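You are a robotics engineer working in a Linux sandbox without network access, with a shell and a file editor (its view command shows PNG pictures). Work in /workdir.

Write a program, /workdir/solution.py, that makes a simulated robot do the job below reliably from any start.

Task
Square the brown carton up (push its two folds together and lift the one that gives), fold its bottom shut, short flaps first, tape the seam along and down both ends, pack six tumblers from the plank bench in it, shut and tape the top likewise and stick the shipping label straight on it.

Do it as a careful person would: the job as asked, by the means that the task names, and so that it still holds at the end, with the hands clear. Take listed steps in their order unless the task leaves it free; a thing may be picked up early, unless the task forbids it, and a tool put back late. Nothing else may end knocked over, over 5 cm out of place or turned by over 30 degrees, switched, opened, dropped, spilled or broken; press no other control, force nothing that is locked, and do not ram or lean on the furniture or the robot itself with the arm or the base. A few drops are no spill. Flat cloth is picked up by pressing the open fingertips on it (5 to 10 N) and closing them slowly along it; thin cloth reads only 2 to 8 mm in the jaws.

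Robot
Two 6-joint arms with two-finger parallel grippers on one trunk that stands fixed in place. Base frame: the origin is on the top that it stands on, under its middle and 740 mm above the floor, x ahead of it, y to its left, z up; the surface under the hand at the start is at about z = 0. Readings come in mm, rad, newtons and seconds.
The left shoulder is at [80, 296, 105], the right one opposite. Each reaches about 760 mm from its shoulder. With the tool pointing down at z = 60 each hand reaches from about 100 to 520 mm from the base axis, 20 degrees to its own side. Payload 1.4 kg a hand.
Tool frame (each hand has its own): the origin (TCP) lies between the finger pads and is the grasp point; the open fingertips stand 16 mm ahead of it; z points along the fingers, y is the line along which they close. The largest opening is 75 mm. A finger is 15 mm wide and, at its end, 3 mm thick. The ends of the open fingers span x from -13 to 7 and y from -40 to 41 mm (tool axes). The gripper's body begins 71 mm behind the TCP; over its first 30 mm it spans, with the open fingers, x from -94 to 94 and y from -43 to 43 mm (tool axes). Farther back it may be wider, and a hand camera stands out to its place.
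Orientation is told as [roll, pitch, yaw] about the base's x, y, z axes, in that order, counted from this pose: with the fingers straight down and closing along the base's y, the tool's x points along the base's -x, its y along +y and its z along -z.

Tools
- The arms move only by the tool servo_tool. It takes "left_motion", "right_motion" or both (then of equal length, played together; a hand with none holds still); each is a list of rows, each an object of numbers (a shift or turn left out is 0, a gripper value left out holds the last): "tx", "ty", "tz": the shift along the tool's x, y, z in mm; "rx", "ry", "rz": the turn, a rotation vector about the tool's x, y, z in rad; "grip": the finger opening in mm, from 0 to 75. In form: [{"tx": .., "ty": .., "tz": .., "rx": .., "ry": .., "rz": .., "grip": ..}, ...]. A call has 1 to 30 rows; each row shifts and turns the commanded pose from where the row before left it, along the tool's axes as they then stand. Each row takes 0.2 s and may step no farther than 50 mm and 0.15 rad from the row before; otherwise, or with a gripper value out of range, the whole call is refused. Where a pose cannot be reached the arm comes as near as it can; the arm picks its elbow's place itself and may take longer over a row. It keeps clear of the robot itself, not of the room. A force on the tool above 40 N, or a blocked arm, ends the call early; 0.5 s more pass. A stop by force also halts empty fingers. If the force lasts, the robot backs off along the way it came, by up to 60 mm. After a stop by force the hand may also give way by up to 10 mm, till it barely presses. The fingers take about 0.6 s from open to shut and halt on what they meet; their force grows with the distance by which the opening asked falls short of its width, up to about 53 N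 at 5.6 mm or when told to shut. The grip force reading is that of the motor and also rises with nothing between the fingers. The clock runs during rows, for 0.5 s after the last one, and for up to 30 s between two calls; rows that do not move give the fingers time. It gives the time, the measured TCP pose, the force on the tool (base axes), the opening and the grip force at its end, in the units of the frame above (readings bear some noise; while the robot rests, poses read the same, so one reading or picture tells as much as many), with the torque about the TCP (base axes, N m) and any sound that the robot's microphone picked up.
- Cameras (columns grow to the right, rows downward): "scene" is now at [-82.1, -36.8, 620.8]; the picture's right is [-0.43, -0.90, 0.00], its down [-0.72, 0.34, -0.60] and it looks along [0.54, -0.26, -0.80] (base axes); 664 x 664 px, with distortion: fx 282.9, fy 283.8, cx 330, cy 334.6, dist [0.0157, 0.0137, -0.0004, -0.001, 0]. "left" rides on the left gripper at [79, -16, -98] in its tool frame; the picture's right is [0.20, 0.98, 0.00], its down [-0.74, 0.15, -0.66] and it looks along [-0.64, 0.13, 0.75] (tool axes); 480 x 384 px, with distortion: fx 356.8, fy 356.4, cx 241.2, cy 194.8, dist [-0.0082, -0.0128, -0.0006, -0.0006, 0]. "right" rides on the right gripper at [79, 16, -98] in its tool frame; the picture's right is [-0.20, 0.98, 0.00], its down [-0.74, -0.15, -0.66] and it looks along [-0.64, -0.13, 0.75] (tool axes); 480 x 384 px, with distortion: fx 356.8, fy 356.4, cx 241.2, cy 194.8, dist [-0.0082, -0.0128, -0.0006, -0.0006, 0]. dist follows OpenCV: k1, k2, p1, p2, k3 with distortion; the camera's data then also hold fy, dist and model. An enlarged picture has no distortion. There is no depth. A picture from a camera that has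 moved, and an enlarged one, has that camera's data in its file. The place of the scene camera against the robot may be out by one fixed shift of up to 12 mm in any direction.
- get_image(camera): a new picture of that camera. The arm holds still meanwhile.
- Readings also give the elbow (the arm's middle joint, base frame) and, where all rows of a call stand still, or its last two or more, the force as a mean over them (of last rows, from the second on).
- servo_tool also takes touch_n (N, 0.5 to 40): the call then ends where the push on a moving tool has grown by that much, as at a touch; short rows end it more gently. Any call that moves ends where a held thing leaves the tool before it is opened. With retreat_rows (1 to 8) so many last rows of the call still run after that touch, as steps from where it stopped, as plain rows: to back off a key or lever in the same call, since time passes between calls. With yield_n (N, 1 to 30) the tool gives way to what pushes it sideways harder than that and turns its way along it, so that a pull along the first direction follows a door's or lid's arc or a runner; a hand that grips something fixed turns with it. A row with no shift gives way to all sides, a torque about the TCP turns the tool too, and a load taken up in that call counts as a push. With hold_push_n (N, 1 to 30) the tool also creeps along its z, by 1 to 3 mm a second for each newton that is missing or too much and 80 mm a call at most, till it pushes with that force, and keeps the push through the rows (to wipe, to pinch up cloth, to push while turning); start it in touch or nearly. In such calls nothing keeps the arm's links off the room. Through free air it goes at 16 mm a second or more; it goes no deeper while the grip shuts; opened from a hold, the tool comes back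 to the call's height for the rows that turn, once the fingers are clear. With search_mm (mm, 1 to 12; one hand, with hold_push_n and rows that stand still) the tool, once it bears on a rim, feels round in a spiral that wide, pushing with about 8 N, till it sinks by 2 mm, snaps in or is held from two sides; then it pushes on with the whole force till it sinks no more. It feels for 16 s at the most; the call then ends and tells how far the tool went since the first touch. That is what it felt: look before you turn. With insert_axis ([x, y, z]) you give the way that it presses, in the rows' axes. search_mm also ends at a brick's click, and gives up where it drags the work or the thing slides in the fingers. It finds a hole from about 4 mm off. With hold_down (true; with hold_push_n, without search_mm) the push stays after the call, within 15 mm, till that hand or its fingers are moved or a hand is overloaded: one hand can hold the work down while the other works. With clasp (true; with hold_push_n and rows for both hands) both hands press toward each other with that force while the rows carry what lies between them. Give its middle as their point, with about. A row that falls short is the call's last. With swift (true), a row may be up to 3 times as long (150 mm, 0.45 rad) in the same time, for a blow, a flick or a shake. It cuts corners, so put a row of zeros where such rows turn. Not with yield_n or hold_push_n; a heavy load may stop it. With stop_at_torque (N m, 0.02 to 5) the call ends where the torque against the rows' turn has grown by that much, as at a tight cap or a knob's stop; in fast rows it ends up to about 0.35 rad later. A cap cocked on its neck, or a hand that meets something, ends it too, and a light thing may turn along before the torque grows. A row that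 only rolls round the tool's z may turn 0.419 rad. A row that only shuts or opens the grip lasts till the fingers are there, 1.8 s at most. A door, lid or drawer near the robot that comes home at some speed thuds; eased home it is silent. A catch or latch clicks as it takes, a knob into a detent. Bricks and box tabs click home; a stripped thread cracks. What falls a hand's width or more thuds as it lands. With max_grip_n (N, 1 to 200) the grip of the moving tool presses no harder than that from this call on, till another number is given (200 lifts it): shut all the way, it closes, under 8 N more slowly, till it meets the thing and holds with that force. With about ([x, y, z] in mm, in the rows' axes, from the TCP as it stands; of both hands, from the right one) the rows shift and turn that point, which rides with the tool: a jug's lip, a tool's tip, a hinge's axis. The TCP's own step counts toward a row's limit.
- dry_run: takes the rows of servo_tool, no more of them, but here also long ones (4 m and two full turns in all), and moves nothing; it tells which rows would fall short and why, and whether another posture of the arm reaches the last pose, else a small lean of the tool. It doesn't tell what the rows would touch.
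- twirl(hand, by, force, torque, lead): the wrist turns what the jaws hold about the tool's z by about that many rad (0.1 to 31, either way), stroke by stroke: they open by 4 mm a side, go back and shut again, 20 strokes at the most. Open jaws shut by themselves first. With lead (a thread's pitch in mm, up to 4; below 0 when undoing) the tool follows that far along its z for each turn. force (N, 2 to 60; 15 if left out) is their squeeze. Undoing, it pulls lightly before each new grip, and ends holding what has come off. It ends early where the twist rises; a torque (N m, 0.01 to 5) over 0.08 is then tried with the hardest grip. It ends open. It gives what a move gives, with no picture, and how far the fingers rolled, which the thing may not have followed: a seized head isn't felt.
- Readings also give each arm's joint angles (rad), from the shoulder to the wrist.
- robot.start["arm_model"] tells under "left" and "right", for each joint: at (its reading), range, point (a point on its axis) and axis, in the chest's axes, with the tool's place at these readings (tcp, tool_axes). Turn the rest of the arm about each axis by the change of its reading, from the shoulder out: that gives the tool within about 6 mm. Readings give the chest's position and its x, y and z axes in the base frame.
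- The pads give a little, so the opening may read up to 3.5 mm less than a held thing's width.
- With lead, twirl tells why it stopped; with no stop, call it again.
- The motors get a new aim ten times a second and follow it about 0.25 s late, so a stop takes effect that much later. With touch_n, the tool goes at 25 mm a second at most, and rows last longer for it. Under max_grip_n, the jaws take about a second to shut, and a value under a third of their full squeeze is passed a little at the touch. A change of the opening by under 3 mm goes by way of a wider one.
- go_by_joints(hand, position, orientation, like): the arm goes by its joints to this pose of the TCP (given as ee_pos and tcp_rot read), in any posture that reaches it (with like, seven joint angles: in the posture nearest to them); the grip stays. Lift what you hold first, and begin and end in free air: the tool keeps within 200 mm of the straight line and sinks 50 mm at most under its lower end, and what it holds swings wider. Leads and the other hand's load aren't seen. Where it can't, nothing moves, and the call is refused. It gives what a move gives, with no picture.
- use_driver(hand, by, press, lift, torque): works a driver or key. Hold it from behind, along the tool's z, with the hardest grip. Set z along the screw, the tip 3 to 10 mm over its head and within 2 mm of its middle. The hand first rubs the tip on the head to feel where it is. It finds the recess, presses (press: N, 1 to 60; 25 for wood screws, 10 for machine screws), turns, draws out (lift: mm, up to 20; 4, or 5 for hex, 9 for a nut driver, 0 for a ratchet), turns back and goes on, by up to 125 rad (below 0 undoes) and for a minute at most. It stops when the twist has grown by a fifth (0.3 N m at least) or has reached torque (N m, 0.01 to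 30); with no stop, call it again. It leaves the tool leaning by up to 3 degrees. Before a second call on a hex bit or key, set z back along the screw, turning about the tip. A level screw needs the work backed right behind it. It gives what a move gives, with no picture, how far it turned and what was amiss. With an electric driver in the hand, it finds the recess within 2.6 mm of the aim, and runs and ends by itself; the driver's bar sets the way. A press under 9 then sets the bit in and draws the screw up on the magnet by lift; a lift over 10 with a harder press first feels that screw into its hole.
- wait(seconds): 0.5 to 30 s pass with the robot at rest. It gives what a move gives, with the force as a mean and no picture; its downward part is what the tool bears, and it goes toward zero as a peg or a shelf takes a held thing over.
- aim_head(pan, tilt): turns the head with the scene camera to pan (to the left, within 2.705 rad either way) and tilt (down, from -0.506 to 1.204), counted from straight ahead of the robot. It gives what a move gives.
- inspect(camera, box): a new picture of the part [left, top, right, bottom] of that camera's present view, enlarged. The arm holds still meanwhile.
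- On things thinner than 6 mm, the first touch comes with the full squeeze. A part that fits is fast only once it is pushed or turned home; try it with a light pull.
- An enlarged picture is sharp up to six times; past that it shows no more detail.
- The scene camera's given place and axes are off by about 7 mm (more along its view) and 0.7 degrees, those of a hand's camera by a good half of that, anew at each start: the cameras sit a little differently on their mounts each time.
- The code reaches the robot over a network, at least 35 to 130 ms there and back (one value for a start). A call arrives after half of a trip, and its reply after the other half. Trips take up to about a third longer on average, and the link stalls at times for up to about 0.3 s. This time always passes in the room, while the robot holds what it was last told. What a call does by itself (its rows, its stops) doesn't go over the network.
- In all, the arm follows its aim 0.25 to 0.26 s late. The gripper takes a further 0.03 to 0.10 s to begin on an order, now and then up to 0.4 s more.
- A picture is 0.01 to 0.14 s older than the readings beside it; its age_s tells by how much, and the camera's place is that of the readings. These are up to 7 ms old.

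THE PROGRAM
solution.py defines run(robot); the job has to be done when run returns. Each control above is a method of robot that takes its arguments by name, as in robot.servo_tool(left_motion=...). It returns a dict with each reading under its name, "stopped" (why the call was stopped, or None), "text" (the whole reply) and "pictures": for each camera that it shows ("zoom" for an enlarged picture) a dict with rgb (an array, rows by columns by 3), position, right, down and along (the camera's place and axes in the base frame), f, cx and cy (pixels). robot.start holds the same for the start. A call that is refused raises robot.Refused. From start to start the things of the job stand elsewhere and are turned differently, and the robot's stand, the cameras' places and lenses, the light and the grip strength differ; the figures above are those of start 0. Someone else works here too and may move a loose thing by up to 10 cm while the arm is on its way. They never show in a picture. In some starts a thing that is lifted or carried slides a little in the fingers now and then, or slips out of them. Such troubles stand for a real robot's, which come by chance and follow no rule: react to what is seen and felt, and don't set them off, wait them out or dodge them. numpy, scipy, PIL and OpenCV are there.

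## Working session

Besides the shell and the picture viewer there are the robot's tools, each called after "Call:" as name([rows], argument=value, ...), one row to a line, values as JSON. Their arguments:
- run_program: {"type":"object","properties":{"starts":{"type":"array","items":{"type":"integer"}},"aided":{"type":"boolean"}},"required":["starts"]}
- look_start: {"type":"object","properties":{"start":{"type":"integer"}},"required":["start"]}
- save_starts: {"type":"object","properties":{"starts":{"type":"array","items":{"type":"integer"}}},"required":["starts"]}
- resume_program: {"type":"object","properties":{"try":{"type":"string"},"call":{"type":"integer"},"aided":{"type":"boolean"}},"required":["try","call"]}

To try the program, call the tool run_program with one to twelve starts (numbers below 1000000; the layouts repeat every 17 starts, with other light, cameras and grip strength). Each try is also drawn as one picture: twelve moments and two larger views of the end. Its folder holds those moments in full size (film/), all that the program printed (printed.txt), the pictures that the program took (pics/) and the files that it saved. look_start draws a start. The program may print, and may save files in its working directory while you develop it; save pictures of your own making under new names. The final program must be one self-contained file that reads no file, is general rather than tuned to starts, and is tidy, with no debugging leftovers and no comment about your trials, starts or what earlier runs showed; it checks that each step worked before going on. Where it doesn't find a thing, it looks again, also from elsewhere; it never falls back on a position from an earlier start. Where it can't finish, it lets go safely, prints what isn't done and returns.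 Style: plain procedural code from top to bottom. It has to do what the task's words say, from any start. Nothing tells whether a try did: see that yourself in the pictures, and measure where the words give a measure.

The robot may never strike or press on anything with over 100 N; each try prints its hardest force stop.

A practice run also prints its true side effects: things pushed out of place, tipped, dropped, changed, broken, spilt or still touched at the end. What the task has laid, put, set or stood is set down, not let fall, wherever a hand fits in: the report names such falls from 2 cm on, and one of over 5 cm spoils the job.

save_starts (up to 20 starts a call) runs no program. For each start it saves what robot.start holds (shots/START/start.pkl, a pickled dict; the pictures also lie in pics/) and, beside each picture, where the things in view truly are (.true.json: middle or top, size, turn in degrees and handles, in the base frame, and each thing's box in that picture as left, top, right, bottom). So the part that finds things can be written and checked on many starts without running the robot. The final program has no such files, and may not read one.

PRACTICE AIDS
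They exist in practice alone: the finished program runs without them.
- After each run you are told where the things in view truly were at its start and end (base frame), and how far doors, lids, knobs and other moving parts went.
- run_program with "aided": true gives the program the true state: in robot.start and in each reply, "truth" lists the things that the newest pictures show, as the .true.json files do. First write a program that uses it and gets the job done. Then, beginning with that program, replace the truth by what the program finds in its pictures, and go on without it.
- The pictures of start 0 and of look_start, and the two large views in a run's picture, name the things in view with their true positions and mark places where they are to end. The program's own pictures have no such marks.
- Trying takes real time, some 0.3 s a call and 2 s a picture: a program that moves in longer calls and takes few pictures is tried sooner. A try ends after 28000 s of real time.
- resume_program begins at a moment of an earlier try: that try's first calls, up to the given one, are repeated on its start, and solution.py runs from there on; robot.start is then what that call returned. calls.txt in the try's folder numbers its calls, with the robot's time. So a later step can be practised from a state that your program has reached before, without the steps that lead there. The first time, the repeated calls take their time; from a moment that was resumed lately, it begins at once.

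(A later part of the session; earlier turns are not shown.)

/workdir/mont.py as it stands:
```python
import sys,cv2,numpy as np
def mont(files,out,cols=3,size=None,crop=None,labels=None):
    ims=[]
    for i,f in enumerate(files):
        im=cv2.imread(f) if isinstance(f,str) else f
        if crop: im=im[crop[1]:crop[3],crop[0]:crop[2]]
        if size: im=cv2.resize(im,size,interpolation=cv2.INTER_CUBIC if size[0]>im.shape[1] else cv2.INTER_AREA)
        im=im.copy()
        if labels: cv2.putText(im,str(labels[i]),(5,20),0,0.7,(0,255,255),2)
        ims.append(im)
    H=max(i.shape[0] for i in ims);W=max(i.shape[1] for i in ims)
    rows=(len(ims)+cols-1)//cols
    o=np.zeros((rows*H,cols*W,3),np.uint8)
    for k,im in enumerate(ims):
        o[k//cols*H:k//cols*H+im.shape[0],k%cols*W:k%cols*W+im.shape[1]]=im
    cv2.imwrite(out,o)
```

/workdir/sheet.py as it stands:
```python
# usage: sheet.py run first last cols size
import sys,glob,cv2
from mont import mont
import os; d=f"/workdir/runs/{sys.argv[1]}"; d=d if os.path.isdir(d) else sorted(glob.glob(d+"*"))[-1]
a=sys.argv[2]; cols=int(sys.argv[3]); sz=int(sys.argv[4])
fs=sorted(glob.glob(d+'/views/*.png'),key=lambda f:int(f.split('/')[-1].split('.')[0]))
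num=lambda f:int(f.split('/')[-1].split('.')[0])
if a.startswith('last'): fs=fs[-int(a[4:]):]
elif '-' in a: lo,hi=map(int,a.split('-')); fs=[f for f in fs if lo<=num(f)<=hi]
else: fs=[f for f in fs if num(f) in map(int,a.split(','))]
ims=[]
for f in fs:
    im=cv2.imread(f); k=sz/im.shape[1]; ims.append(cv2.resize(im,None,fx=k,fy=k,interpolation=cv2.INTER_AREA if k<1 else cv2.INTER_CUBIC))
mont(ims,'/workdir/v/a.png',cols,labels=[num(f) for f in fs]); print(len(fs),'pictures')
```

Call:
run_program(starts=[1,50,43,51,53,54,55,57,58,60,63,78], aided=true)

```text
start 1: the program ran to its end; ended at 234 s after 214 calls; force stops 0; side effects: none; picture: runs/099_start1/film.png
truly, at the start (base frame, mm): tumbler middle [195.0, 112.0, 29.0], turned -94.0 degrees; brown carton inside top [70.0, -47.0, 74.0], turned -88.0 degrees; tumbler middle [309.0, 158.0, 29.0], turned -108.0 degrees; tumbler middle [353.0, -70.0, 29.0], turned 85.0 degrees; tumbler middle [124.0, 98.0, 29.0], turned -89.0 degrees; tumbler middle [308.0, 283.0, 29.0], turned -96.0 degrees; tumbler middle [228.0, 220.0, 29.0], turned -58.0 degrees; shipping label middle [432.0, 66.0, 75.0], turned -114.0 degrees; red tape gun middle [258.0, -422.0, 29.0], turned 5.0 degrees; carton leaflet middle [606.0, -262.0, 133.0], turned -86.0 degrees; brown carton back top flap middle [196.0, -183.0, 11.0], turned to 0.0 degrees (shut 90.0, open 0.0); label feeder middle [462.0, 52.0, 38.0], turned -114.0 degrees; brown carton back wall middle [115.0, -186.0, 11.0], turned to 178.0 degrees (shut 90.0, open 0.0); brown carton front top flap middle [191.0, -43.0, 2.0], turned to 0.0 degrees (shut 90.0, open 0.0); brown carton left top flap middle [186.0, -13.0, 8.0], turned to 0.0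 degrees (shut 90.0, open 0.0); brown carton back bottom flap middle [33.0, -189.0, 11.0], turned to 0.0 degrees (shut 90.0, open 0.0)
truly, at the end (base frame, mm): brown carton middle [109.0, -46.0, 2.0], turned -88.0 degrees; brown carton inside top [70.0, -47.0, 74.0], turned -88.0 degrees; tumbler middle [404.0, 220.0, 29.0], turned -91.0 degrees; tumbler middle [300.0, 361.0, 29.0], turned -78.0 degrees; tumbler middle [203.0, 365.0, 29.0], turned 3.0 degrees; tumbler middle [124.0, 98.0, 29.0], turned -89.0 degrees; tumbler middle [153.0, 260.0, 29.0], turned -59.0 degrees; shipping label middle [432.0, 66.0, 75.0], turned -114.0 degrees; brown carton left top flap middle [186.0, -13.0, 8.0], turned to 0.0 degrees (shut 90.0, open 0.0); brown carton left wall middle [108.0, -16.0, 8.0], turned to 2.0 degrees (shut 90.0, open 0.0); brown carton front top flap middle [191.0, -43.0, 2.0], turned to 0.0 degrees (shut 90.0, open 0.0); brown carton left bottom flap middle [31.0, -19.0, 8.0], turned to 0.0 degrees (shut 90.0, open 0.0); brown carton front bottom flap middle [28.0, -49.0, 2.0], turned to 0.0 degrees (shut 90.0, open 0.0); label feeder middle [462.0, 52.0, 38.0], turned -114.0 degrees; brown carton back top flap middle [196.0, -183.0, 11.0], turned to 0.0 degrees (shut 90.0, open 0.0)
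truly, parts that move: brown carton back top flap turns from 90 (shut) to 0 (open) degrees: 0 at the start, 0 to 0 on the way, 0 at the end; brown carton back wall turns from 90 (shut) to 0 (open) degrees: 178 at the start, 178 to 178 on the way, 178 at the end; brown carton front top flap turns from 90 (shut) to 0 (open) degrees: 0 at the start, 0 to 0 on the way, 0 at the end; brown carton left top flap turns from 90 (shut) to 0 (open) degrees: 0 at the start, 0 to 0 on the way, 0 at the end; brown carton back bottom flap turns from 90 (shut) to 0 (open) degrees: 0 at the start, 0 to 0 on the way, 0 at the end; brown carton left wall turns from 90 (shut) to 0 (open) degrees: 2 at the start, 2 to 2 on the way, 2 at the end; brown carton left bottom flap turns from 90 (shut) to 0 (open) degrees: 0 at the start, 0 to 0 on the way, 0 at the end; brown carton front bottom flap turns from 90 (shut) to 0 (open) degrees: 0 at the start, 0 to 0 on the way, 0 at the end
[103] While making room: a tumbler is not where it was
[137] While making room: the fingers have missed a tumbler
[162] While making room: the fingers have missed a tumbler
[187] While making room: the fingers have missed a tumbler
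[212] While making room: the fingers have missed a tumbler
halted
calls 214 clock 234 real 421

start 50: the program ran to its end; ended at 1088 s after 606 calls; force stops 0; side effects: none; picture: runs/099_start50/film.png
truly, at the start (base frame, mm): brown carton middle [343.0, -463.0, 2.0], turned -45.0 degrees; tumbler middle [296.0, -261.0, 29.0], turned -45.0 degrees; tumbler middle [296.0, -146.0, 29.0], turned -45.0 degrees; tumbler middle [239.0, -89.0, 29.0], turned -45.0 degrees; tumbler middle [182.0, -146.0, 29.0], turned -45.0 degrees; tumbler middle [239.0, -204.0, 29.0], turned -45.0 degrees; tumbler middle [354.0, -204.0, 29.0], turned -45.0 degrees; shipping label middle [469.0, -267.0, 75.0], turned -45.0 degrees; label feeder middle [492.0, -243.0, 38.0], turned -45.0 degrees; brown carton left top flap middle [376.0, -387.0, 8.0], turned to 0.0 degrees (shut 90.0, open 0.0); brown carton front top flap middle [400.0, -406.0, 2.0], turned to 0.0 degrees (shut 90.0, open 0.0); brown carton left wall middle [322.0, -442.0, 8.0], turned to 2.0 degrees (shut 90.0, open 0.0); brown carton back top flap middle [499.0, -505.0, 11.0], turned to 0.0 degrees (shut 90.0, open 0.0); brown carton left bottom flap middle [267.0, -497.0, 8.0], turned to 0.0 degrees (shut 90.0, open 0.0); brown carton front bottom flap middle [285.0, -521.0, 2.0], turned to 0.0 degrees (shut 90.0, open 0.0); brown carton back wall middle [442.0, -562.0, 11.0], turned to 178.0 degrees (shut 90.0, open 0.0)
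truly, at the end (base frame, mm): brown carton middle [177.0, 33.0, 47.0], turned 9.0 degrees; tumbler middle [197.0, -72.0, 33.0], turned 26.0 degrees; tumbler middle [186.0, -2.0, 33.0], turned -119.0 degrees; shipping label middle [191.0, -63.0, 95.0], turned 99.0 degrees; brown carton back top flap middle [201.0, -73.0, 93.0], turned to 90.0 degrees (shut 90.0, open 0.0)
truly, parts that move: brown carton left top flap turns from 90 (shut) to 0 (open) degrees: 0 at the start, -0.6 to 112.9 on the way, 89.7 at the end; brown carton front top flap turns from 90 (shut) to 0 (open) degrees: 0 at the start, 0 to 90.3 on the way, 90 at the end; brown carton left wall turns from 90 (shut) to 0 (open) degrees: 2 at the start, 2 to 135 on the way, 87.2 at the end; brown carton back top flap turns from 90 (shut) to 0 (open) degrees: 0 at the start, 0 to 90.3 on the way, 90 at the end; brown carton left bottom flap turns from 90 (shut) to 0 (open) degrees: 0 at the start, 0 to 152.3 on the way, 89.7 at the end; brown carton front bottom flap turns from 90 (shut) to 0 (open) degrees: 0 at the start, -0.2 to 90.4 on the way, 90 at the end; brown carton back wall turns from 90 (shut) to 0 (open) degrees: 178 at the start, 45 to 178 on the way, 92.8 at the end; brown carton back bottom flap turns from 90 (shut) to 0 (open) degrees: 0 at the start, -0.5 to 90.3 on the way, 90 at the end
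calls 606 clock 1088 real 1430

start 43: the program ran to its end; ended at 1129 s after 659 calls; force stops 0; side effects: none; picture: runs/099_start43/film.png
truly, at the start (base frame, mm): tumbler middle [189.0, 83.0, 29.0], turned -100.0 degrees; brown carton inside top [94.0, -78.0, 74.0], turned -91.0 degrees; tumbler middle [343.0, -130.0, 29.0], turned -110.0 degrees; tumbler middle [199.0, 161.0, 29.0], turned -60.0 degrees; tumbler middle [369.0, 267.0, 29.0], turned -89.0 degrees; tumbler middle [278.0, 168.0, 29.0], turned -63.0 degrees; tumbler middle [208.0, 301.0, 29.0], turned -79.0 degrees; shipping label middle [312.0, 22.0, 75.0], turned -81.0 degrees; carton leaflet middle [588.0, -196.0, 133.0], turned -88.0 degrees; brown carton back top flap middle [213.0, -220.0, 11.0], turned to 0.0 degrees (shut 90.0, open 0.0); red tape gun middle [194.0, -430.0, 29.0], turned 0.0 degrees; label feeder middle [344.0, 26.0, 38.0], turned -81.0 degrees; brown carton back wall middle [132.0, -219.0, 11.0], turned to 178.0 degrees (shut 90.0, open 0.0); brown carton front top flap middle [215.0, -80.0, 2.0], turned to 0.0 degrees (shut 90.0, open 0.0); brown carton left top flap middle [212.0, -50.0, 8.0], turned to 0.0 degrees (shut 90.0, open 0.0); brown carton back bottom flap middle [51.0, -218.0, 11.0], turned to 0.0 degrees (shut 90.0, open 0.0)
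truly, at the end (base frame, mm): brown carton middle [170.0, 35.0, 47.0], turned 10.0 degrees; tumbler middle [174.0, 9.0, 33.0], turned -155.0 degrees; shipping label middle [191.0, -60.0, 95.0], turned -81.0 degrees; brown carton back top flap middle [194.0, -70.0, 93.0], turned to 90.1 degrees (shut 90.0, open 0.0)
truly, parts that move: brown carton back top flap turns from 90 (shut) to 0 (open) degrees: 0 at the start, 0 to 90.3 on the way, 90.1 at the end; brown carton back wall turns from 90 (shut) to 0 (open) degrees: 178 at the start, 45 to 178 on the way, 92.7 at the end; brown carton front top flap turns from 90 (shut) to 0 (open) degrees: 0 at the start, 0 to 90.3 on the way, 90.1 at the end; brown carton left top flap turns from 90 (shut) to 0 (open) degrees: 0 at the start, -1.7 to 113.5 on the way, 89.8 at the end; brown carton back bottom flap turns from 90 (shut) to 0 (open) degrees: 0 at the start, -1.3 to 90.3 on the way, 90 at the end; brown carton left wall turns from 90 (shut) to 0 (open) degrees: 2 at the start, 2 to 135 on the way, 87.3 at the end; brown carton left bottom flap turns from 90 (shut) to 0 (open) degrees: 0 at the start, 0 to 152.6 on the way, 89.7 at the end; brown carton front bottom flap turns from 90 (shut) to 0 (open) degrees: 0 at the start, 0 to 90.3 on the way, 90 at the end
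[250] While taping the bottom: a move ended early: stopped in row 8 (right hand): the held thing left the tool; the commanded pose is now the measured one
[269] While taping the bottom: a move ended early: stopped in row 8 (right hand): the held thing left the tool; the commanded pose is now the measured one
calls 659 clock 1129 real 1536

start 51: the program ran to its end; ended at 1163 s after 668 calls; force stops 0; side effects: none; picture: runs/099_start51/film.png
truly, at the start (base frame, mm): tumbler middle [315.0, -142.0, 29.0], turned -34.0 degrees; brown carton inside top [215.0, -459.0, 74.0], turned -48.0 degrees; tumbler middle [351.0, -256.0, 29.0], turned -64.0 degrees; tumbler middle [171.0, -127.0, 29.0], turned -77.0 degrees; tumbler middle [250.0, -197.0, 29.0], turned -54.0 degrees; tumbler middle [475.0, -276.0, 29.0], turned -133.0 degrees; tumbler middle [272.0, -50.0, 29.0], turned -69.0 degrees; shipping label middle [414.0, -134.0, 75.0], turned -40.0 degrees; brown carton front top flap middle [306.0, -379.0, 2.0], turned to 0.0 degrees (shut 90.0, open 0.0); brown carton left top flap middle [283.0, -359.0, 8.0], turned to 0.0 degrees (shut 90.0, open 0.0); label feeder middle [436.0, -109.0, 38.0], turned -40.0 degrees; brown carton back top flap middle [399.0, -483.0, 11.0], turned to 0.0 degrees (shut 90.0, open 0.0); brown carton left wall middle [225.0, -410.0, 8.0], turned to 2.0 degrees (shut 90.0, open 0.0); brown carton back wall middle [338.0, -537.0, 11.0], turned to 178.0 degrees (shut 90.0, open 0.0); brown carton left bottom flap middle [167.0, -462.0, 8.0], turned to 0.0 degrees (shut 90.0, open 0.0); brown carton front bottom flap middle [184.0, -487.0, 2.0], turned to 0.0 degrees (shut 90.0, open 0.0)
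truly, at the end (base frame, mm): brown carton middle [181.0, 37.0, 47.0], turned 8.0 degrees; tumbler middle [195.0, -67.0, 33.0], turned 123.0 degrees; shipping label middle [201.0, -57.0, 95.0], turned 92.0 degrees; brown carton back top flap middle [202.0, -69.0, 93.0], turned to 90.1 degrees (shut 90.0, open 0.0)
truly, parts that move: brown carton front top flap turns from 90 (shut) to 0 (open) degrees: 0 at the start, 0 to 90.3 on the way, 90.2 at the end; brown carton left top flap turns from 90 (shut) to 0 (open) degrees: 0 at the start, -1.6 to 112.3 on the way, 89.9 at the end; brown carton back top flap turns from 90 (shut) to 0 (open) degrees: 0 at the start, 0 to 90.3 on the way, 90.1 at the end; brown carton left wall turns from 90 (shut) to 0 (open) degrees: 2 at the start, 2 to 135 on the way, 87.2 at the end; brown carton back wall turns from 90 (shut) to 0 (open) degrees: 178 at the start, 45 to 178 on the way, 92.8 at the end; brown carton left bottom flap turns from 90 (shut) to 0 (open) degrees: 0 at the start, 0 to 152.9 on the way, 89.7 at the end; brown carton front bottom flap turns from 90 (shut) to 0 (open) degrees: 0 at the start, 0 to 90.3 on the way, 90 at the end; brown carton back bottom flap turns from 90 (shut) to 0 (open) degrees: 0 at the start, -1.1 to 90.3 on the way, 90 at the end
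[125] While making room: a move ended early: stopped in row 5 (left hand): the held thing left the tool; the commanded pose is now the measured one
calls 668 clock 1163 real 1564

start 53: the program ran to its end; ended at 1092 s after 607 calls; force stops 0; side effects: none; picture: runs/099_start53/film.png
truly, at the start (base frame, mm): tumbler middle [269.0, 6.0, 29.0], turned -106.0 degrees; brown carton inside top [144.0, -153.0, 74.0], turned -86.0 degrees; tumbler middle [337.0, 95.0, 29.0], turned -98.0 degrees; tumbler middle [184.0, 84.0, 29.0], turned -82.0 degrees; tumbler middle [309.0, 208.0, 29.0], turned -109.0 degrees; tumbler middle [212.0, 179.0, 29.0], turned -66.0 degrees; tumbler middle [186.0, 9.0, 29.0], turned -96.0 degrees; shipping label middle [384.0, -43.0, 75.0], turned -92.0 degrees; brown carton back top flap middle [275.0, -283.0, 11.0], turned to 0.0 degrees (shut 90.0, open 0.0); carton leaflet middle [591.0, -367.0, 133.0], turned -81.0 degrees; brown carton back wall middle [194.0, -289.0, 11.0], turned to 178.0 degrees (shut 90.0, open 0.0); brown carton front top flap middle [264.0, -143.0, 2.0], turned to 0.0 degrees (shut 90.0, open 0.0); brown carton left top flap middle [258.0, -114.0, 8.0], turned to 0.0 degrees (shut 90.0, open 0.0); label feeder middle [417.0, -45.0, 38.0], turned -92.0 degrees; red tape gun middle [173.0, -487.0, 29.0], turned 15.0 degrees; brown carton left wall middle [181.0, -120.0, 8.0], turned to 2.0 degrees (shut 90.0, open 0.0)
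truly, at the end (base frame, mm): brown carton middle [177.0, 32.0, 47.0], turned 9.0 degrees; tumbler middle [184.0, -2.0, 33.0], turned -144.0 degrees; shipping label middle [195.0, -61.0, 95.0], turned -77.0 degrees; brown carton back top flap middle [201.0, -73.0, 93.0], turned to 90.2 degrees (shut 90.0, open 0.0); brown carton right top flap middle [258.0, -29.0, 89.0], turned to 89.9 degrees (shut 90.0, open 0.0)
truly, parts that move: brown carton back top flap turns from 90 (shut) to 0 (open) degrees: 0 at the start, 0 to 90.3 on the way, 90.2 at the end; brown carton back wall turns from 90 (shut) to 0 (open) degrees: 178 at the start, 45 to 178 on the way, 92.8 at the end; brown carton front top flap turns from 90 (shut) to 0 (open) degrees: 0 at the start, 0 to 90.3 on the way, 90.2 at the end; brown carton left top flap turns from 90 (shut) to 0 (open) degrees: 0 at the start, -1.5 to 113.7 on the way, 89.9 at the end; brown carton left wall turns from 90 (shut) to 0 (open) degrees: 2 at the start, 2 to 135 on the way, 87.2 at the end; brown carton left bottom flap turns from 90 (shut) to 0 (open) degrees: 0 at the start, 0 to 153.1 on the way, 89.7 at the end; brown carton front bottom flap turns from 90 (shut) to 0 (open) degrees: 0 at the start, 0 to 90.4 on the way, 90 at the end; brown carton back bottom flap turns from 90 (shut) to 0 (open) degrees: 0 at the start, -0.1 to 90.3 on the way, 90 at the end
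calls 607 clock 1092 real 1399

start 54: the program ran to its end; ended at 1090 s after 608 calls; force stops 0; side effects: none; picture: runs/099_start54/film.png
truly, at the start (base frame, mm): brown carton middle [272.0, -392.0, 2.0], turned -45.0 degrees; tumbler middle [346.0, -245.0, 29.0], turned 52.0 degrees; tumbler middle [414.0, -317.0, 29.0], turned -146.0 degrees; tumbler middle [168.0, -18.0, 29.0], turned -45.0 degrees; tumbler middle [226.0, -190.0, 29.0], turned -45.0 degrees; tumbler middle [111.0, -76.0, 29.0], turned -45.0 degrees; tumbler middle [283.0, -133.0, 29.0], turned -45.0 degrees; shipping label middle [398.0, -196.0, 75.0], turned -45.0 degrees; brown carton front top flap middle [330.0, -335.0, 2.0], turned to 0.0 degrees (shut 90.0, open 0.0); brown carton left top flap middle [306.0, -316.0, 8.0], turned to 0.0 degrees (shut 90.0, open 0.0); label feeder middle [421.0, -173.0, 38.0], turned -45.0 degrees; brown carton back top flap middle [429.0, -434.0, 11.0], turned to 0.0 degrees (shut 90.0, open 0.0); brown carton left wall middle [251.0, -371.0, 8.0], turned to 2.0 degrees (shut 90.0, open 0.0); brown carton back wall middle [371.0, -491.0, 11.0], turned to 178.0 degrees (shut 90.0, open 0.0); brown carton left bottom flap middle [196.0, -426.0, 8.0], turned to 0.0 degrees (shut 90.0, open 0.0); brown carton front bottom flap middle [215.0, -450.0, 2.0], turned to 0.0 degrees (shut 90.0, open 0.0)
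truly, at the end (base frame, mm): brown carton middle [176.0, 34.0, 47.0], turned 10.0 degrees; tumbler middle [124.0, -83.0, 36.0], turned 63.0 degrees; tumbler middle [182.0, -3.0, 33.0], turned -162.0 degrees; tumbler middle [197.0, -73.0, 33.0], turned -83.0 degrees; shipping label middle [199.0, -61.0, 95.0], turned -82.0 degrees; brown carton back top flap middle [201.0, -71.0, 93.0], turned to 90.1 degrees (shut 90.0, open 0.0); brown carton right top flap middle [257.0, -26.0, 89.0], turned to 89.9 degrees (shut 90.0, open 0.0)
truly, parts that move: brown carton front top flap turns from 90 (shut) to 0 (open) degrees: 0 at the start, 0 to 90.3 on the way, 90.2 at the end; brown carton left top flap turns from 90 (shut) to 0 (open) degrees: 0 at the start, -1.2 to 112.8 on the way, 89.9 at the end; brown carton back top flap turns from 90 (shut) to 0 (open) degrees: 0 at the start, -0.1 to 90.3 on the way, 90.1 at the end; brown carton left wall turns from 90 (shut) to 0 (open) degrees: 2 at the start, 2 to 135 on the way, 87.2 at the end; brown carton back wall turns from 90 (shut) to 0 (open) degrees: 178 at the start, 45 to 178 on the way, 92.8 at the end; brown carton left bottom flap turns from 90 (shut) to 0 (open) degrees: 0 at the start, 0 to 152.5 on the way, 89.7 at the end; brown carton front bottom flap turns from 90 (shut) to 0 (open) degrees: 0 at the start, -1.5 to 90.3 on the way, 90 at the end; brown carton back bottom flap turns from 90 (shut) to 0 (open) degrees: 0 at the start, -1.5 to 90.3 on the way, 90 at the end
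calls 608 clock 1090 real 1455

start 55: the program ran to its end; ended at 1234 s after 703 calls; force stops 0; side effects: none; picture: runs/099_start55/film.png
truly, at the start (base frame, mm): brown carton middle [343.0, -463.0, 2.0], turned -45.0 degrees; tumbler middle [239.0, -89.0, 29.0], turned -45.0 degrees; tumbler middle [400.0, -301.0, 29.0], turned 38.0 degrees; tumbler middle [239.0, -204.0, 29.0], turned -45.0 degrees; tumbler middle [354.0, -204.0, 29.0], turned -45.0 degrees; tumbler middle [296.0, -146.0, 29.0], turned -45.0 degrees; tumbler middle [182.0, -146.0, 29.0], turned -45.0 degrees; shipping label middle [469.0, -267.0, 75.0], turned -45.0 degrees; label feeder middle [492.0, -243.0, 38.0], turned -45.0 degrees; brown carton left top flap middle [376.0, -387.0, 8.0], turned to 0.0 degrees (shut 90.0, open 0.0); brown carton front top flap middle [400.0, -406.0, 2.0], turned to 0.0 degrees (shut 90.0, open 0.0); brown carton left wall middle [322.0, -442.0, 8.0], turned to 2.0 degrees (shut 90.0, open 0.0); brown carton back top flap middle [499.0, -505.0, 11.0], turned to 0.0 degrees (shut 90.0, open 0.0); brown carton left bottom flap middle [267.0, -497.0, 8.0], turned to 0.0 degrees (shut 90.0, open 0.0); brown carton front bottom flap middle [285.0, -521.0, 2.0], turned to 0.0 degrees (shut 90.0, open 0.0); brown carton back wall middle [442.0, -562.0, 11.0], turned to 178.0 degrees (shut 90.0, open 0.0)
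truly, at the end (base frame, mm): brown carton middle [180.0, 32.0, 47.0], turned 10.0 degrees; tumbler middle [197.0, -73.0, 33.0], turned 109.0 degrees; tumbler middle [186.0, -1.0, 33.0], turned 52.0 degrees; shipping label middle [194.0, -65.0, 95.0], turned 99.0 degrees; brown carton back top flap middle [203.0, -73.0, 93.0], turned to 90.0 degrees (shut 90.0, open 0.0); brown carton right top flap middle [260.0, -28.0, 89.0], turned to 89.7 degrees (shut 90.0, open 0.0)
truly, parts that move: brown carton left top flap turns from 90 (shut) to 0 (open) degrees: 0 at the start, -1.3 to 113.7 on the way, 89.7 at the end; brown carton front top flap turns from 90 (shut) to 0 (open) degrees: 0 at the start, 0 to 90.3 on the way, 90 at the end; brown carton left wall turns from 90 (shut) to 0 (open) degrees: 2 at the start, 2 to 135 on the way, 88.1 at the end; brown carton back top flap turns from 90 (shut) to 0 (open) degrees: 0 at the start, 0 to 90.3 on the way, 90 at the end; brown carton left bottom flap turns from 90 (shut) to 0 (open) degrees: 0 at the start, 0 to 152.8 on the way, 89.7 at the end; brown carton front bottom flap turns from 90 (shut) to 0 (open) degrees: 0 at the start, 0 to 90.3 on the way, 90 at the end; brown carton back wall turns from 90 (shut) to 0 (open) degrees: 178 at the start, 45 to 178 on the way, 91.9 at the end; brown carton back bottom flap turns from 90 (shut) to 0 (open) degrees: 0 at the start, -0.2 to 90.3 on the way, 90 at the end
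[72] While making room: a move ended early: stopped in row 12 (right hand): the held thing left the tool; the commanded pose is now the measured one
[436] While packing the tumblers: a move ended early: stopped in row 5 (right hand): the held thing left the tool; the commanded pose is now the measured one
calls 703 clock 1234 real 1630

start 57: the program ran to its end; ended at 1150 s after 632 calls; force stops 0; side effects: none; picture: runs/099_start57/film.png
truly, at the start (base frame, mm): tumbler middle [261.0, -50.0, 29.0], turned -55.0 degrees; tumbler middle [19.0, -126.0, 29.0], turned -20.0 degrees; tumbler middle [266.0, -179.0, 29.0], turned -23.0 degrees; tumbler middle [318.0, 9.0, 29.0], turned -47.0 degrees; tumbler middle [354.0, -227.0, 29.0], turned 131.0 degrees; tumbler middle [183.0, -140.0, 29.0], turned -26.0 degrees; shipping label middle [364.0, -103.0, 75.0], turned -65.0 degrees; brown carton back top flap middle [403.0, -379.0, 11.0], turned to 0.0 degrees (shut 90.0, open 0.0); brown carton front top flap middle [273.0, -328.0, 2.0], turned to 0.0 degrees (shut 90.0, open 0.0); brown carton left top flap middle [244.0, -320.0, 8.0], turned to 0.0 degrees (shut 90.0, open 0.0); brown carton back wall middle [374.0, -454.0, 11.0], turned to 178.0 degrees (shut 90.0, open 0.0); label feeder middle [394.0, -89.0, 38.0], turned -65.0 degrees; brown carton left wall middle [215.0, -392.0, 8.0], turned to 2.0 degrees (shut 90.0, open 0.0); brown carton back bottom flap middle [344.0, -530.0, 11.0], turned to 0.0 degrees (shut 90.0, open 0.0); brown carton front bottom flap middle [214.0, -479.0, 2.0], turned to 0.0 degrees (shut 90.0, open 0.0); brown carton left bottom flap middle [187.0, -465.0, 8.0], turned to 0.0 degrees (shut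 90.0, open 0.0)
truly, at the end (base frame, mm): brown carton middle [173.0, 36.0, 47.0], turned 9.0 degrees; tumbler middle [190.0, -74.0, 33.0], turned -131.0 degrees; shipping label middle [186.0, -59.0, 95.0], turned -78.0 degrees; brown carton back top flap middle [197.0, -70.0, 93.0], turned to 89.9 degrees (shut 90.0, open 0.0)
truly, parts that move: brown carton back top flap turns from 90 (shut) to 0 (open) degrees: 0 at the start, 0 to 90.3 on the way, 89.9 at the end; brown carton front top flap turns from 90 (shut) to 0 (open) degrees: 0 at the start, 0 to 90.3 on the way, 89.9 at the end; brown carton left top flap turns from 90 (shut) to 0 (open) degrees: 0 at the start, -1.8 to 113.8 on the way, 89.7 at the end; brown carton back wall turns from 90 (shut) to 0 (open) degrees: 178 at the start, 45 to 178 on the way, 92.8 at the end; brown carton left wall turns from 90 (shut) to 0 (open) degrees: 2 at the start, 2 to 135 on the way, 87.2 at the end; brown carton back bottom flap turns from 90 (shut) to 0 (open) degrees: 0 at the start, -2.6 to 90.3 on the way, 90 at the end; brown carton front bottom flap turns from 90 (shut) to 0 (open) degrees: 0 at the start, 0 to 90.3 on the way, 90 at the end; brown carton left bottom flap turns from 90 (shut) to 0 (open) degrees: 0 at the start, 0 to 153 on the way, 89.7 at the end
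calls 632 clock 1150 real 1459

start 58: the program ran to its end; ended at 1178 s after 650 calls; force stops 0; side effects: none; picture: runs/099_start58/film.png
truly, at the start (base frame, mm): brown carton middle [365.0, -514.0, 2.0], turned -52.0 degrees; tumbler middle [494.0, -409.0, 29.0], turned -95.0 degrees; brown carton inside top [334.0, -538.0, 74.0], turned -52.0 degrees; tumbler middle [310.0, -160.0, 29.0], turned -45.0 degrees; tumbler middle [367.0, -217.0, 29.0], turned -45.0 degrees; tumbler middle [310.0, -274.0, 29.0], turned -45.0 degrees; tumbler middle [424.0, -274.0, 29.0], turned -45.0 degrees; tumbler middle [252.0, -217.0, 29.0], turned -45.0 degrees; shipping label middle [540.0, -337.0, 75.0], turned -45.0 degrees; brown carton left bottom flap middle [285.0, -538.0, 8.0], turned to 0.0 degrees (shut 90.0, open 0.0); brown carton front bottom flap middle [301.0, -564.0, 2.0], turned to 0.0 degrees (shut 90.0, open 0.0); brown carton back bottom flap middle [387.0, -674.0, 11.0], turned to 0.0 degrees (shut 90.0, open 0.0); brown carton left wall middle [346.0, -490.0, 8.0], turned to 2.0 degrees (shut 90.0, open 0.0); brown carton right bottom flap middle [409.0, -695.0, 4.0], turned to -0.0 degrees (shut 90.0, open 0.0); brown carton back wall middle [451.0, -624.0, 11.0], turned to 178.0 degrees (shut 90.0, open 0.0); brown carton left top flap middle [407.0, -442.0, 8.0], turned to 0.0 degrees (shut 90.0, open 0.0)
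truly, at the end (base frame, mm): brown carton middle [175.0, 34.0, 47.0], turned 9.0 degrees; tumbler middle [189.0, -70.0, 33.0], turned 21.0 degrees; tumbler middle [180.0, -1.0, 33.0], turned -49.0 degrees; shipping label middle [182.0, -13.0, 95.0], turned 99.0 degrees; brown carton back top flap middle [199.0, -72.0, 93.0], turned to 89.9 degrees (shut 90.0, open 0.0)
truly, parts that move: brown carton left bottom flap turns from 90 (shut) to 0 (open) degrees: 0 at the start, 0 to 152.3 on the way, 89.7 at the end; brown carton front bottom flap turns from 90 (shut) to 0 (open) degrees: 0 at the start, -1.5 to 90.3 on the way, 90 at the end; brown carton back bottom flap turns from 90 (shut) to 0 (open) degrees: 0 at the start, -1.5 to 90.3 on the way, 90 at the end; brown carton left wall turns from 90 (shut) to 0 (open) degrees: 2 at the start, 2 to 135 on the way, 87.2 at the end; brown carton right bottom flap turns from 90 (shut) to 0 (open) degrees: -0 at the start, -0 to 152.1 on the way, 89.7 at the end; brown carton back wall turns from 90 (shut) to 0 (open) degrees: 178 at the start, 45 to 178 on the way, 92.8 at the end; brown carton left top flap turns from 90 (shut) to 0 (open) degrees: 0 at the start, -2 to 113.3 on the way, 89.8 at the end; brown carton front top flap turns from 90 (shut) to 0 (open) degrees: 0 at the start, -0.8 to 90.3 on the way, 90.1 at the end
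calls 650 clock 1177 real 1475

start 60: the program ran to its end; ended at 1090 s after 642 calls; force stops 0; side effects: none; picture: runs/099_start60/film.png
truly, at the start (base frame, mm): tumbler middle [189.0, 83.0, 29.0], turned -100.0 degrees; brown carton inside top [94.0, -78.0, 74.0], turned -91.0 degrees; tumbler middle [343.0, -130.0, 29.0], turned -110.0 degrees; tumbler middle [199.0, 161.0, 29.0], turned -60.0 degrees; tumbler middle [369.0, 267.0, 29.0], turned -89.0 degrees; tumbler middle [278.0, 168.0, 29.0], turned -63.0 degrees; tumbler middle [208.0, 301.0, 29.0], turned -79.0 degrees; shipping label middle [312.0, 22.0, 75.0], turned -81.0 degrees; carton leaflet middle [588.0, -196.0, 133.0], turned -88.0 degrees; brown carton back top flap middle [213.0, -220.0, 11.0], turned to 0.0 degrees (shut 90.0, open 0.0); red tape gun middle [194.0, -430.0, 29.0], turned 0.0 degrees; label feeder middle [344.0, 26.0, 38.0], turned -81.0 degrees; brown carton back wall middle [132.0, -219.0, 11.0], turned to 178.0 degrees (shut 90.0, open 0.0); brown carton front top flap middle [215.0, -80.0, 2.0], turned to 0.0 degrees (shut 90.0, open 0.0); brown carton left top flap middle [212.0, -50.0, 8.0], turned to 0.0 degrees (shut 90.0, open 0.0); brown carton back bottom flap middle [51.0, -218.0, 11.0], turned to 0.0 degrees (shut 90.0, open 0.0)
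truly, at the end (base frame, mm): brown carton middle [173.0, 37.0, 47.0], turned 11.0 degrees; tumbler middle [178.0, 2.0, 33.0], turned -161.0 degrees; shipping label middle [189.0, -60.0, 95.0], turned -80.0 degrees; brown carton back top flap middle [196.0, -69.0, 93.0], turned to 90.1 degrees (shut 90.0, open 0.0)
truly, parts that move: brown carton back top flap turns from 90 (shut) to 0 (open) degrees: 0 at the start, 0 to 90.3 on the way, 90.1 at the end; brown carton back wall turns from 90 (shut) to 0 (open) degrees: 178 at the start, 45 to 178 on the way, 91.5 at the end; brown carton front top flap turns from 90 (shut) to 0 (open) degrees: 0 at the start, 0 to 90.3 on the way, 90.2 at the end; brown carton left top flap turns from 90 (shut) to 0 (open) degrees: 0 at the start, -1.2 to 113.2 on the way, 89.9 at the end; brown carton back bottom flap turns from 90 (shut) to 0 (open) degrees: 0 at the start, -1.3 to 90.3 on the way, 90 at the end; brown carton left wall turns from 90 (shut) to 0 (open) degrees: 2 at the start, 2 to 135 on the way, 88.5 at the end; brown carton left bottom flap turns from 90 (shut) to 0 (open) degrees: 0 at the start, 0 to 152.4 on the way, 89.7 at the end; brown carton front bottom flap turns from 90 (shut) to 0 (open) degrees: 0 at the start, 0 to 90.3 on the way, 90 at the end
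[94] While making room: a tumbler is not where it was
calls 642 clock 1090 real 1413

start 63: the program ran to its end; ended at 1130 s after 614 calls; force stops 0; side effects: none; picture: runs/099_start63/film.png
truly, at the start (base frame, mm): brown carton middle [316.0, -478.0, 2.0], turned -26.0 degrees; tumbler middle [398.0, -177.0, 29.0], turned -14.0 degrees; brown carton inside top [299.0, -513.0, 74.0], turned -26.0 degrees; tumbler middle [376.0, -321.0, 29.0], turned -38.0 degrees; tumbler middle [297.0, -277.0, 29.0], turned -58.0 degrees; tumbler middle [450.0, -280.0, 29.0], turned -43.0 degrees; tumbler middle [309.0, -126.0, 29.0], turned -40.0 degrees; tumbler middle [236.0, -200.0, 29.0], turned -49.0 degrees; shipping label middle [552.0, -396.0, 75.0], turned -18.0 degrees; brown carton left bottom flap middle [256.0, -535.0, 8.0], turned to 0.0 degrees (shut 90.0, open 0.0); brown carton front bottom flap middle [281.0, -551.0, 2.0], turned to 0.0 degrees (shut 90.0, open 0.0); brown carton left wall middle [289.0, -465.0, 8.0], turned to 2.0 degrees (shut 90.0, open 0.0); brown carton back bottom flap middle [407.0, -611.0, 11.0], turned to 0.0 degrees (shut 90.0, open 0.0); brown carton left top flap middle [323.0, -395.0, 8.0], turned to 0.0 degrees (shut 90.0, open 0.0); brown carton back wall middle [443.0, -538.0, 11.0], turned to 178.0 degrees (shut 90.0, open 0.0); brown carton front top flap middle [351.0, -404.0, 2.0], turned to 0.0 degrees (shut 90.0, open 0.0)
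truly, at the end (base frame, mm): brown carton middle [180.0, 32.0, 47.0], turned 10.0 degrees; tumbler middle [187.0, -4.0, 33.0], turned 49.0 degrees; shipping label middle [193.0, -62.0, 95.0], turned 99.0 degrees; brown carton back top flap middle [204.0, -73.0, 93.0], turned to 90.1 degrees (shut 90.0, open 0.0)
truly, parts that move: brown carton left bottom flap turns from 90 (shut) to 0 (open) degrees: 0 at the start, 0 to 152.4 on the way, 89.7 at the end; brown carton front bottom flap turns from 90 (shut) to 0 (open) degrees: 0 at the start, -1.5 to 90.4 on the way, 90 at the end; brown carton left wall turns from 90 (shut) to 0 (open) degrees: 2 at the start, 2 to 135 on the way, 88 at the end; brown carton back bottom flap turns from 90 (shut) to 0 (open) degrees: 0 at the start, -1.5 to 90.3 on the way, 90 at the end; brown carton left top flap turns from 90 (shut) to 0 (open) degrees: 0 at the start, -1.6 to 113.5 on the way, 89.9 at the end; brown carton back wall turns from 90 (shut) to 0 (open) degrees: 178 at the start, 45 to 178 on the way, 92 at the end; brown carton front top flap turns from 90 (shut) to 0 (open) degrees: 0 at the start, 0 to 90.3 on the way, 90.2 at the end; brown carton back top flap turns from 90 (shut) to 0 (open) degrees: 0 at the start, 0 to 90.3 on the way, 90.1 at the end
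calls 614 clock 1130 real 1459

start 78: the program ran to its end; ended at 1076 s after 622 calls; force stops 0; side effects: none; picture: runs/099_start78/film.png
truly, at the start (base frame, mm): tumbler middle [333.0, 63.0, 29.0], turned -112.0 degrees; brown carton inside top [109.0, -148.0, 74.0], turned -82.0 degrees; tumbler middle [193.0, 18.0, 29.0], turned -90.0 degrees; tumbler middle [302.0, -44.0, 29.0], turned -83.0 degrees; tumbler middle [275.0, 144.0, 29.0], turned -120.0 degrees; tumbler middle [163.0, 197.0, 29.0], turned -97.0 degrees; tumbler middle [152.0, 91.0, 29.0], turned -106.0 degrees; shipping label middle [297.0, -167.0, 75.0], turned -84.0 degrees; label feeder middle [330.0, -163.0, 38.0], turned -84.0 degrees; brown carton back top flap middle [248.0, -269.0, 11.0], turned to 0.0 degrees (shut 90.0, open 0.0); carton leaflet middle [616.0, -335.0, 133.0], turned -90.0 degrees; brown carton back wall middle [168.0, -280.0, 11.0], turned to 178.0 degrees (shut 90.0, open 0.0); brown carton front top flap middle [228.0, -130.0, 2.0], turned to 0.0 degrees (shut 90.0, open 0.0); red tape gun middle [219.0, -500.0, 29.0], turned -8.0 degrees; brown carton left top flap middle [220.0, -101.0, 8.0], turned to 0.0 degrees (shut 90.0, open 0.0); brown carton back bottom flap middle [87.0, -292.0, 11.0], turned to 0.0 degrees (shut 90.0, open 0.0)
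truly, at the end (base frame, mm): brown carton middle [173.0, 35.0, 47.0], turned 8.0 degrees; tumbler middle [188.0, -72.0, 33.0], turned 4.0 degrees; shipping label middle [187.0, -58.0, 95.0], turned -78.0 degrees; brown carton back top flap middle [195.0, -71.0, 93.0], turned to 90.2 degrees (shut 90.0, open 0.0)
truly, parts that move: brown carton back top flap turns from 90 (shut) to 0 (open) degrees: 0 at the start, 0 to 90.3 on the way, 90.2 at the end; brown carton back wall turns from 90 (shut) to 0 (open) degrees: 178 at the start, 45 to 178 on the way, 92.7 at the end; brown carton front top flap turns from 90 (shut) to 0 (open) degrees: 0 at the start, 0 to 90.3 on the way, 90.2 at the end; brown carton left top flap turns from 90 (shut) to 0 (open) degrees: 0 at the start, -1.6 to 112.3 on the way, 89.9 at the end; brown carton back bottom flap turns from 90 (shut) to 0 (open) degrees: 0 at the start, -0.2 to 90.3 on the way, 90 at the end; brown carton left wall turns from 90 (shut) to 0 (open) degrees: 2 at the start, 2 to 135 on the way, 87.3 at the end; brown carton left bottom flap turns from 90 (shut) to 0 (open) degrees: 0 at the start, 0 to 152.3 on the way, 89.7 at the end; brown carton front bottom flap turns from 90 (shut) to 0 (open) degrees: 0 at the start, 0 to 90.4 on the way, 90 at the end
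[377] While packing the tumblers: a tumbler is not where it was
calls 622 clock 1076 real 1429
```

```bash
cd /workdir && awk -F'[][]' '$2>=95 && $2<=163' runs/099_start1/log.txt | cut -c1-250; python3 sheet.py 099_start1 102-139 5 330; sed -n 20,112p src/f_look.py
```

```text
[99] relocate left 0 [200. 360.]
[102] take left [226. 220.] [1000.    0.    0.] -0.84
[103] take left [226. 220.] [1000.    0.    0.] -0.84
[103] While making room: a tumbler is not where it was
[103]  ['make_room', 'clear_tumblers', '<genexpr>', 'relocate', 'take_tumbler', 'confirm_tumbler']
[103] MARK trouble1 clock 128.7 real 219 cpu 17
[105]        C=([109,-46,2.0],-88,0) Fb=0 Ft=0 I=([70,-47,74.0],-88,None) Kt=0 L=2 Lb=0 Lt=0
[119] tumblers [[193.0, 112.0], [123.0, 97.0], [382.0, -139.0], [401.0, 221.0], [298.0, 362.0], [151.0, 260.0]] []
[119] route 21.995 5
[119] relocate left 0 [200. 360.]
[122] take left [193. 112.] [0.5 0.2 0. ] -0.83
[129] relocate right 0.5 [ 360. -220.]
[130]    tight way right 4 -11 [54, -11]
[131]    STOP ['right hand out of reach, approached as far as the arm can: row 22 (row 22: the arm would meet the other arm; short by 16.0 mm and 0.017 rad)']
[132] the right arm keeps its aim: it found no way there; nothing moved
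[133]    STOP ['right hand out of reach, approached as far as the arm can: row 1 (row 1: the arm would meet the other arm; short by 12.0 mm and 0.017 rad)']
[134] take right [151. 260.] [ 1.2 -1.5 -0.4] -0.62
[135]    STOP ['right hand out of reach, approached as far as the arm can: row 1 (row 1: the arm would meet the other arm; short by 9.0 mm and 0.035 rad)']
[137] While making room: the fingers have missed a tumbler
[137]  ['make_room', 'clear_tumblers', '<genexpr>', 'relocate', 'take_tumbler', 'grip_tumbler']
[137] MARK trouble2 clock 171.0 real 287 cpu 20
[139]        C=([109,-46,2.0],-88,0) Fb=0 Ft=0 I=([70,-47,74.0],-88,None) L=2 Lb=0 Lt=0
[141]    STOP ['right hand out of reach, approached as far as the arm can: row 3 (row 3: the arm would meet the other arm; short by 9.0 mm and 0.017 rad)']
[142] the right arm keeps its aim: it found no way there; nothing moved
[142]    tight way right 19 7 [-21, 54]
[143]    STOP ['right hand out of reach, approached as far as the arm can: row 1 (row 1: the arm would meet the other arm; short by 42.0 mm and 0.07 rad)']
[155] tumblers [[123.0, 97.0], [151.0, 260.0], [382.0, -139.0], [402.0, 221.0], [298.0, 362.0], [200.0, 366.0]] []
[155] route 21.995 5
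[155] relocate right 0.5 [ 360. -220.]
[155]    tight way right 4 -11 [54, -11]
[156]    STOP ['right hand out of reach, approached as far as the arm can: row 22 (row 22: the arm would meet the other arm; short by 13.0 mm and 0.017 rad)']
[157] the right arm keeps its aim: it found no way there; nothing moved
[158]    STOP ['right hand out of reach, approached as far as the arm can: row 1 (row 1: the arm would meet the other arm; short by 13.0 mm and 0.017 rad)']
[159] take right [151. 260.] [0.3 1.3 0.4] -0.62
[160]    STOP ['right hand out of reach, approached as far as the arm can: row 1 (row 1: the arm would meet the other arm; short by 9.0 mm and 0.035 rad)']
[162] While making room: the fingers have missed a tumbler
[162]  ['make_room', 'clear_tumblers', '<genexpr>', 'relocate', 'take_tumbler', 'grip_tumbler']
[162] MARK trouble3 clock 192.0 real 332 cpu 24
18 pictures
    STATE['solids']['gun'] = solid(gun, (40, 243), (-46, 81), (-29, 29))
    STATE['solids']['handle'] = solid(gun, (-64, 40), (-11, 11), (-29, 16))


def note_tumbler(name, spot):
    STATE['tumblers'][name] = vec(*spot[:2], 0)
    STATE['solids'][name] = solid(pose((*spot[:2], 0)), (-23, 23), (-23, 23), (0, GLASS_HEIGHT))


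def note_fallen(name, frame):
    STATE['fallen'][name] = frame
    STATE['solids'][name] = solid(frame, (-23, 23), (-23, 23), (0, GLASS_HEIGHT))


def forget_tumbler(name):
    for kind in ('tumblers', 'fallen', 'solids'):
        STATE[kind].pop(name, None)


def turn_head(by):
    if by != STATE.get('head turn', 0):
        STATE['robot'].aim_head(pan=HEAD[0] + by, tilt=HEAD[1])
        STATE['head turn'] = by
    STATE['overview'] = look('scene')
    return STATE['overview']


def search(what, find):
    """Tries find on an overview of the bench; if need be again with the right arm swung aside and the head turned."""
    park('left', 'right')
    for posture, head in ((PARKED, 0), (AWAY, 0), (AWAY, -0.3), (PARKED, 0.4)):
        if np.abs(true_joints('right', aim('right')) - posture).max() > 0.05:
            travel(right=true_pose('right', posture))
        found = find(turn_head(head))
        if found is not None:
            break
    if head:
        turn_head(0)
    park('right')
    if found is None:
        raise Trouble('%s not found' % what)
    return found


def fixtures_in(view):
    (wall_score, wall), (leaflet_score, leaflet) = find_wall(view), find_leaflet(view)
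    return (wall, leaflet) if wall_score > 0.3 and leaflet_score > 0.2 else None


def label_near(guess):
    view = look_at(corners(guess, (-90, 90), (-80, 80), (0,)))
    label, size = fit_label(view, guess)
    return label if np.abs(size - (100, 76)).max() < 5 else None


def label_in(view):
    return next((label for label in (label_near(guess) for _, guess in label_guesses(view)) if label is not None), None)


def gun_in(view):
    for _, guess in gun_guesses(view):
        gun, share = fit_gun(look_at(corners(guess, (-90, 200), (-50, 100), (-29, 29))), guess)
        print('gun', gun[:2, 3], np.degrees(yaw_of(gun)).round(1), round(share, 2), apply(gun, (90, 18, 0))[:2].round(), [(t.get('centre'), t.get('yaw')) for t in truth('gun')])  # DEV
        if share > 0.33:
            return gun
    return None


def flat_carton_in(view):
    for _, guess in flat_carton_guesses(view):
        close = look_at(corners(guess, (-190, 190), (-135, 135), (0,)))
        frame, support = max((fit_carton(close, FLAT, guess @ place(0, 0, turn)) for turn in (0, 180)), key=lambda fit: fit[1])
        if support > 0.7:
            return frame
    return None


def bench_closeups(view, first):
    """Enlarged pictures of the bench, tile by tile from a first place on, each with its tile. Last, the left hand's
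    camera looks at what the carton hides."""
    grid, free = free_wood(view)
    tiles = [(x, x + 240, y, y + 270) for x in (-60, 180, 420) for y in (-540, -270, 0, 270)]
    for x0, x1, y0, y1 in sorted(tiles, key=lambda t: np.hypot(t[0] + 120 - first[0], t[2] + 135 - first[1])):
        if free[(grid[..., 0] > x0) & (grid[..., 0] < x1) & (grid[..., 1] > y0) & (grid[..., 1] < y1)].any():
            yield look_at(corners(np.eye(4), (x0 - 25, x1 + 25), (y0 - 25, y1 + 25), (GLASS_HEIGHT,))), (x0 - 4, x1 + 4, y0 - 4, y1 + 4)
    for y in (230, 110) * (STATE['shape'] is not FLAT):
        travel(left=raised('left', pose((400, y, 100), leaning(-1.45, 0.1)), 65))
        close = look('left')
        park('left')
        yield close, (300, 500, y - 220, y - 20)


def tumblers_on_bench(view):
```

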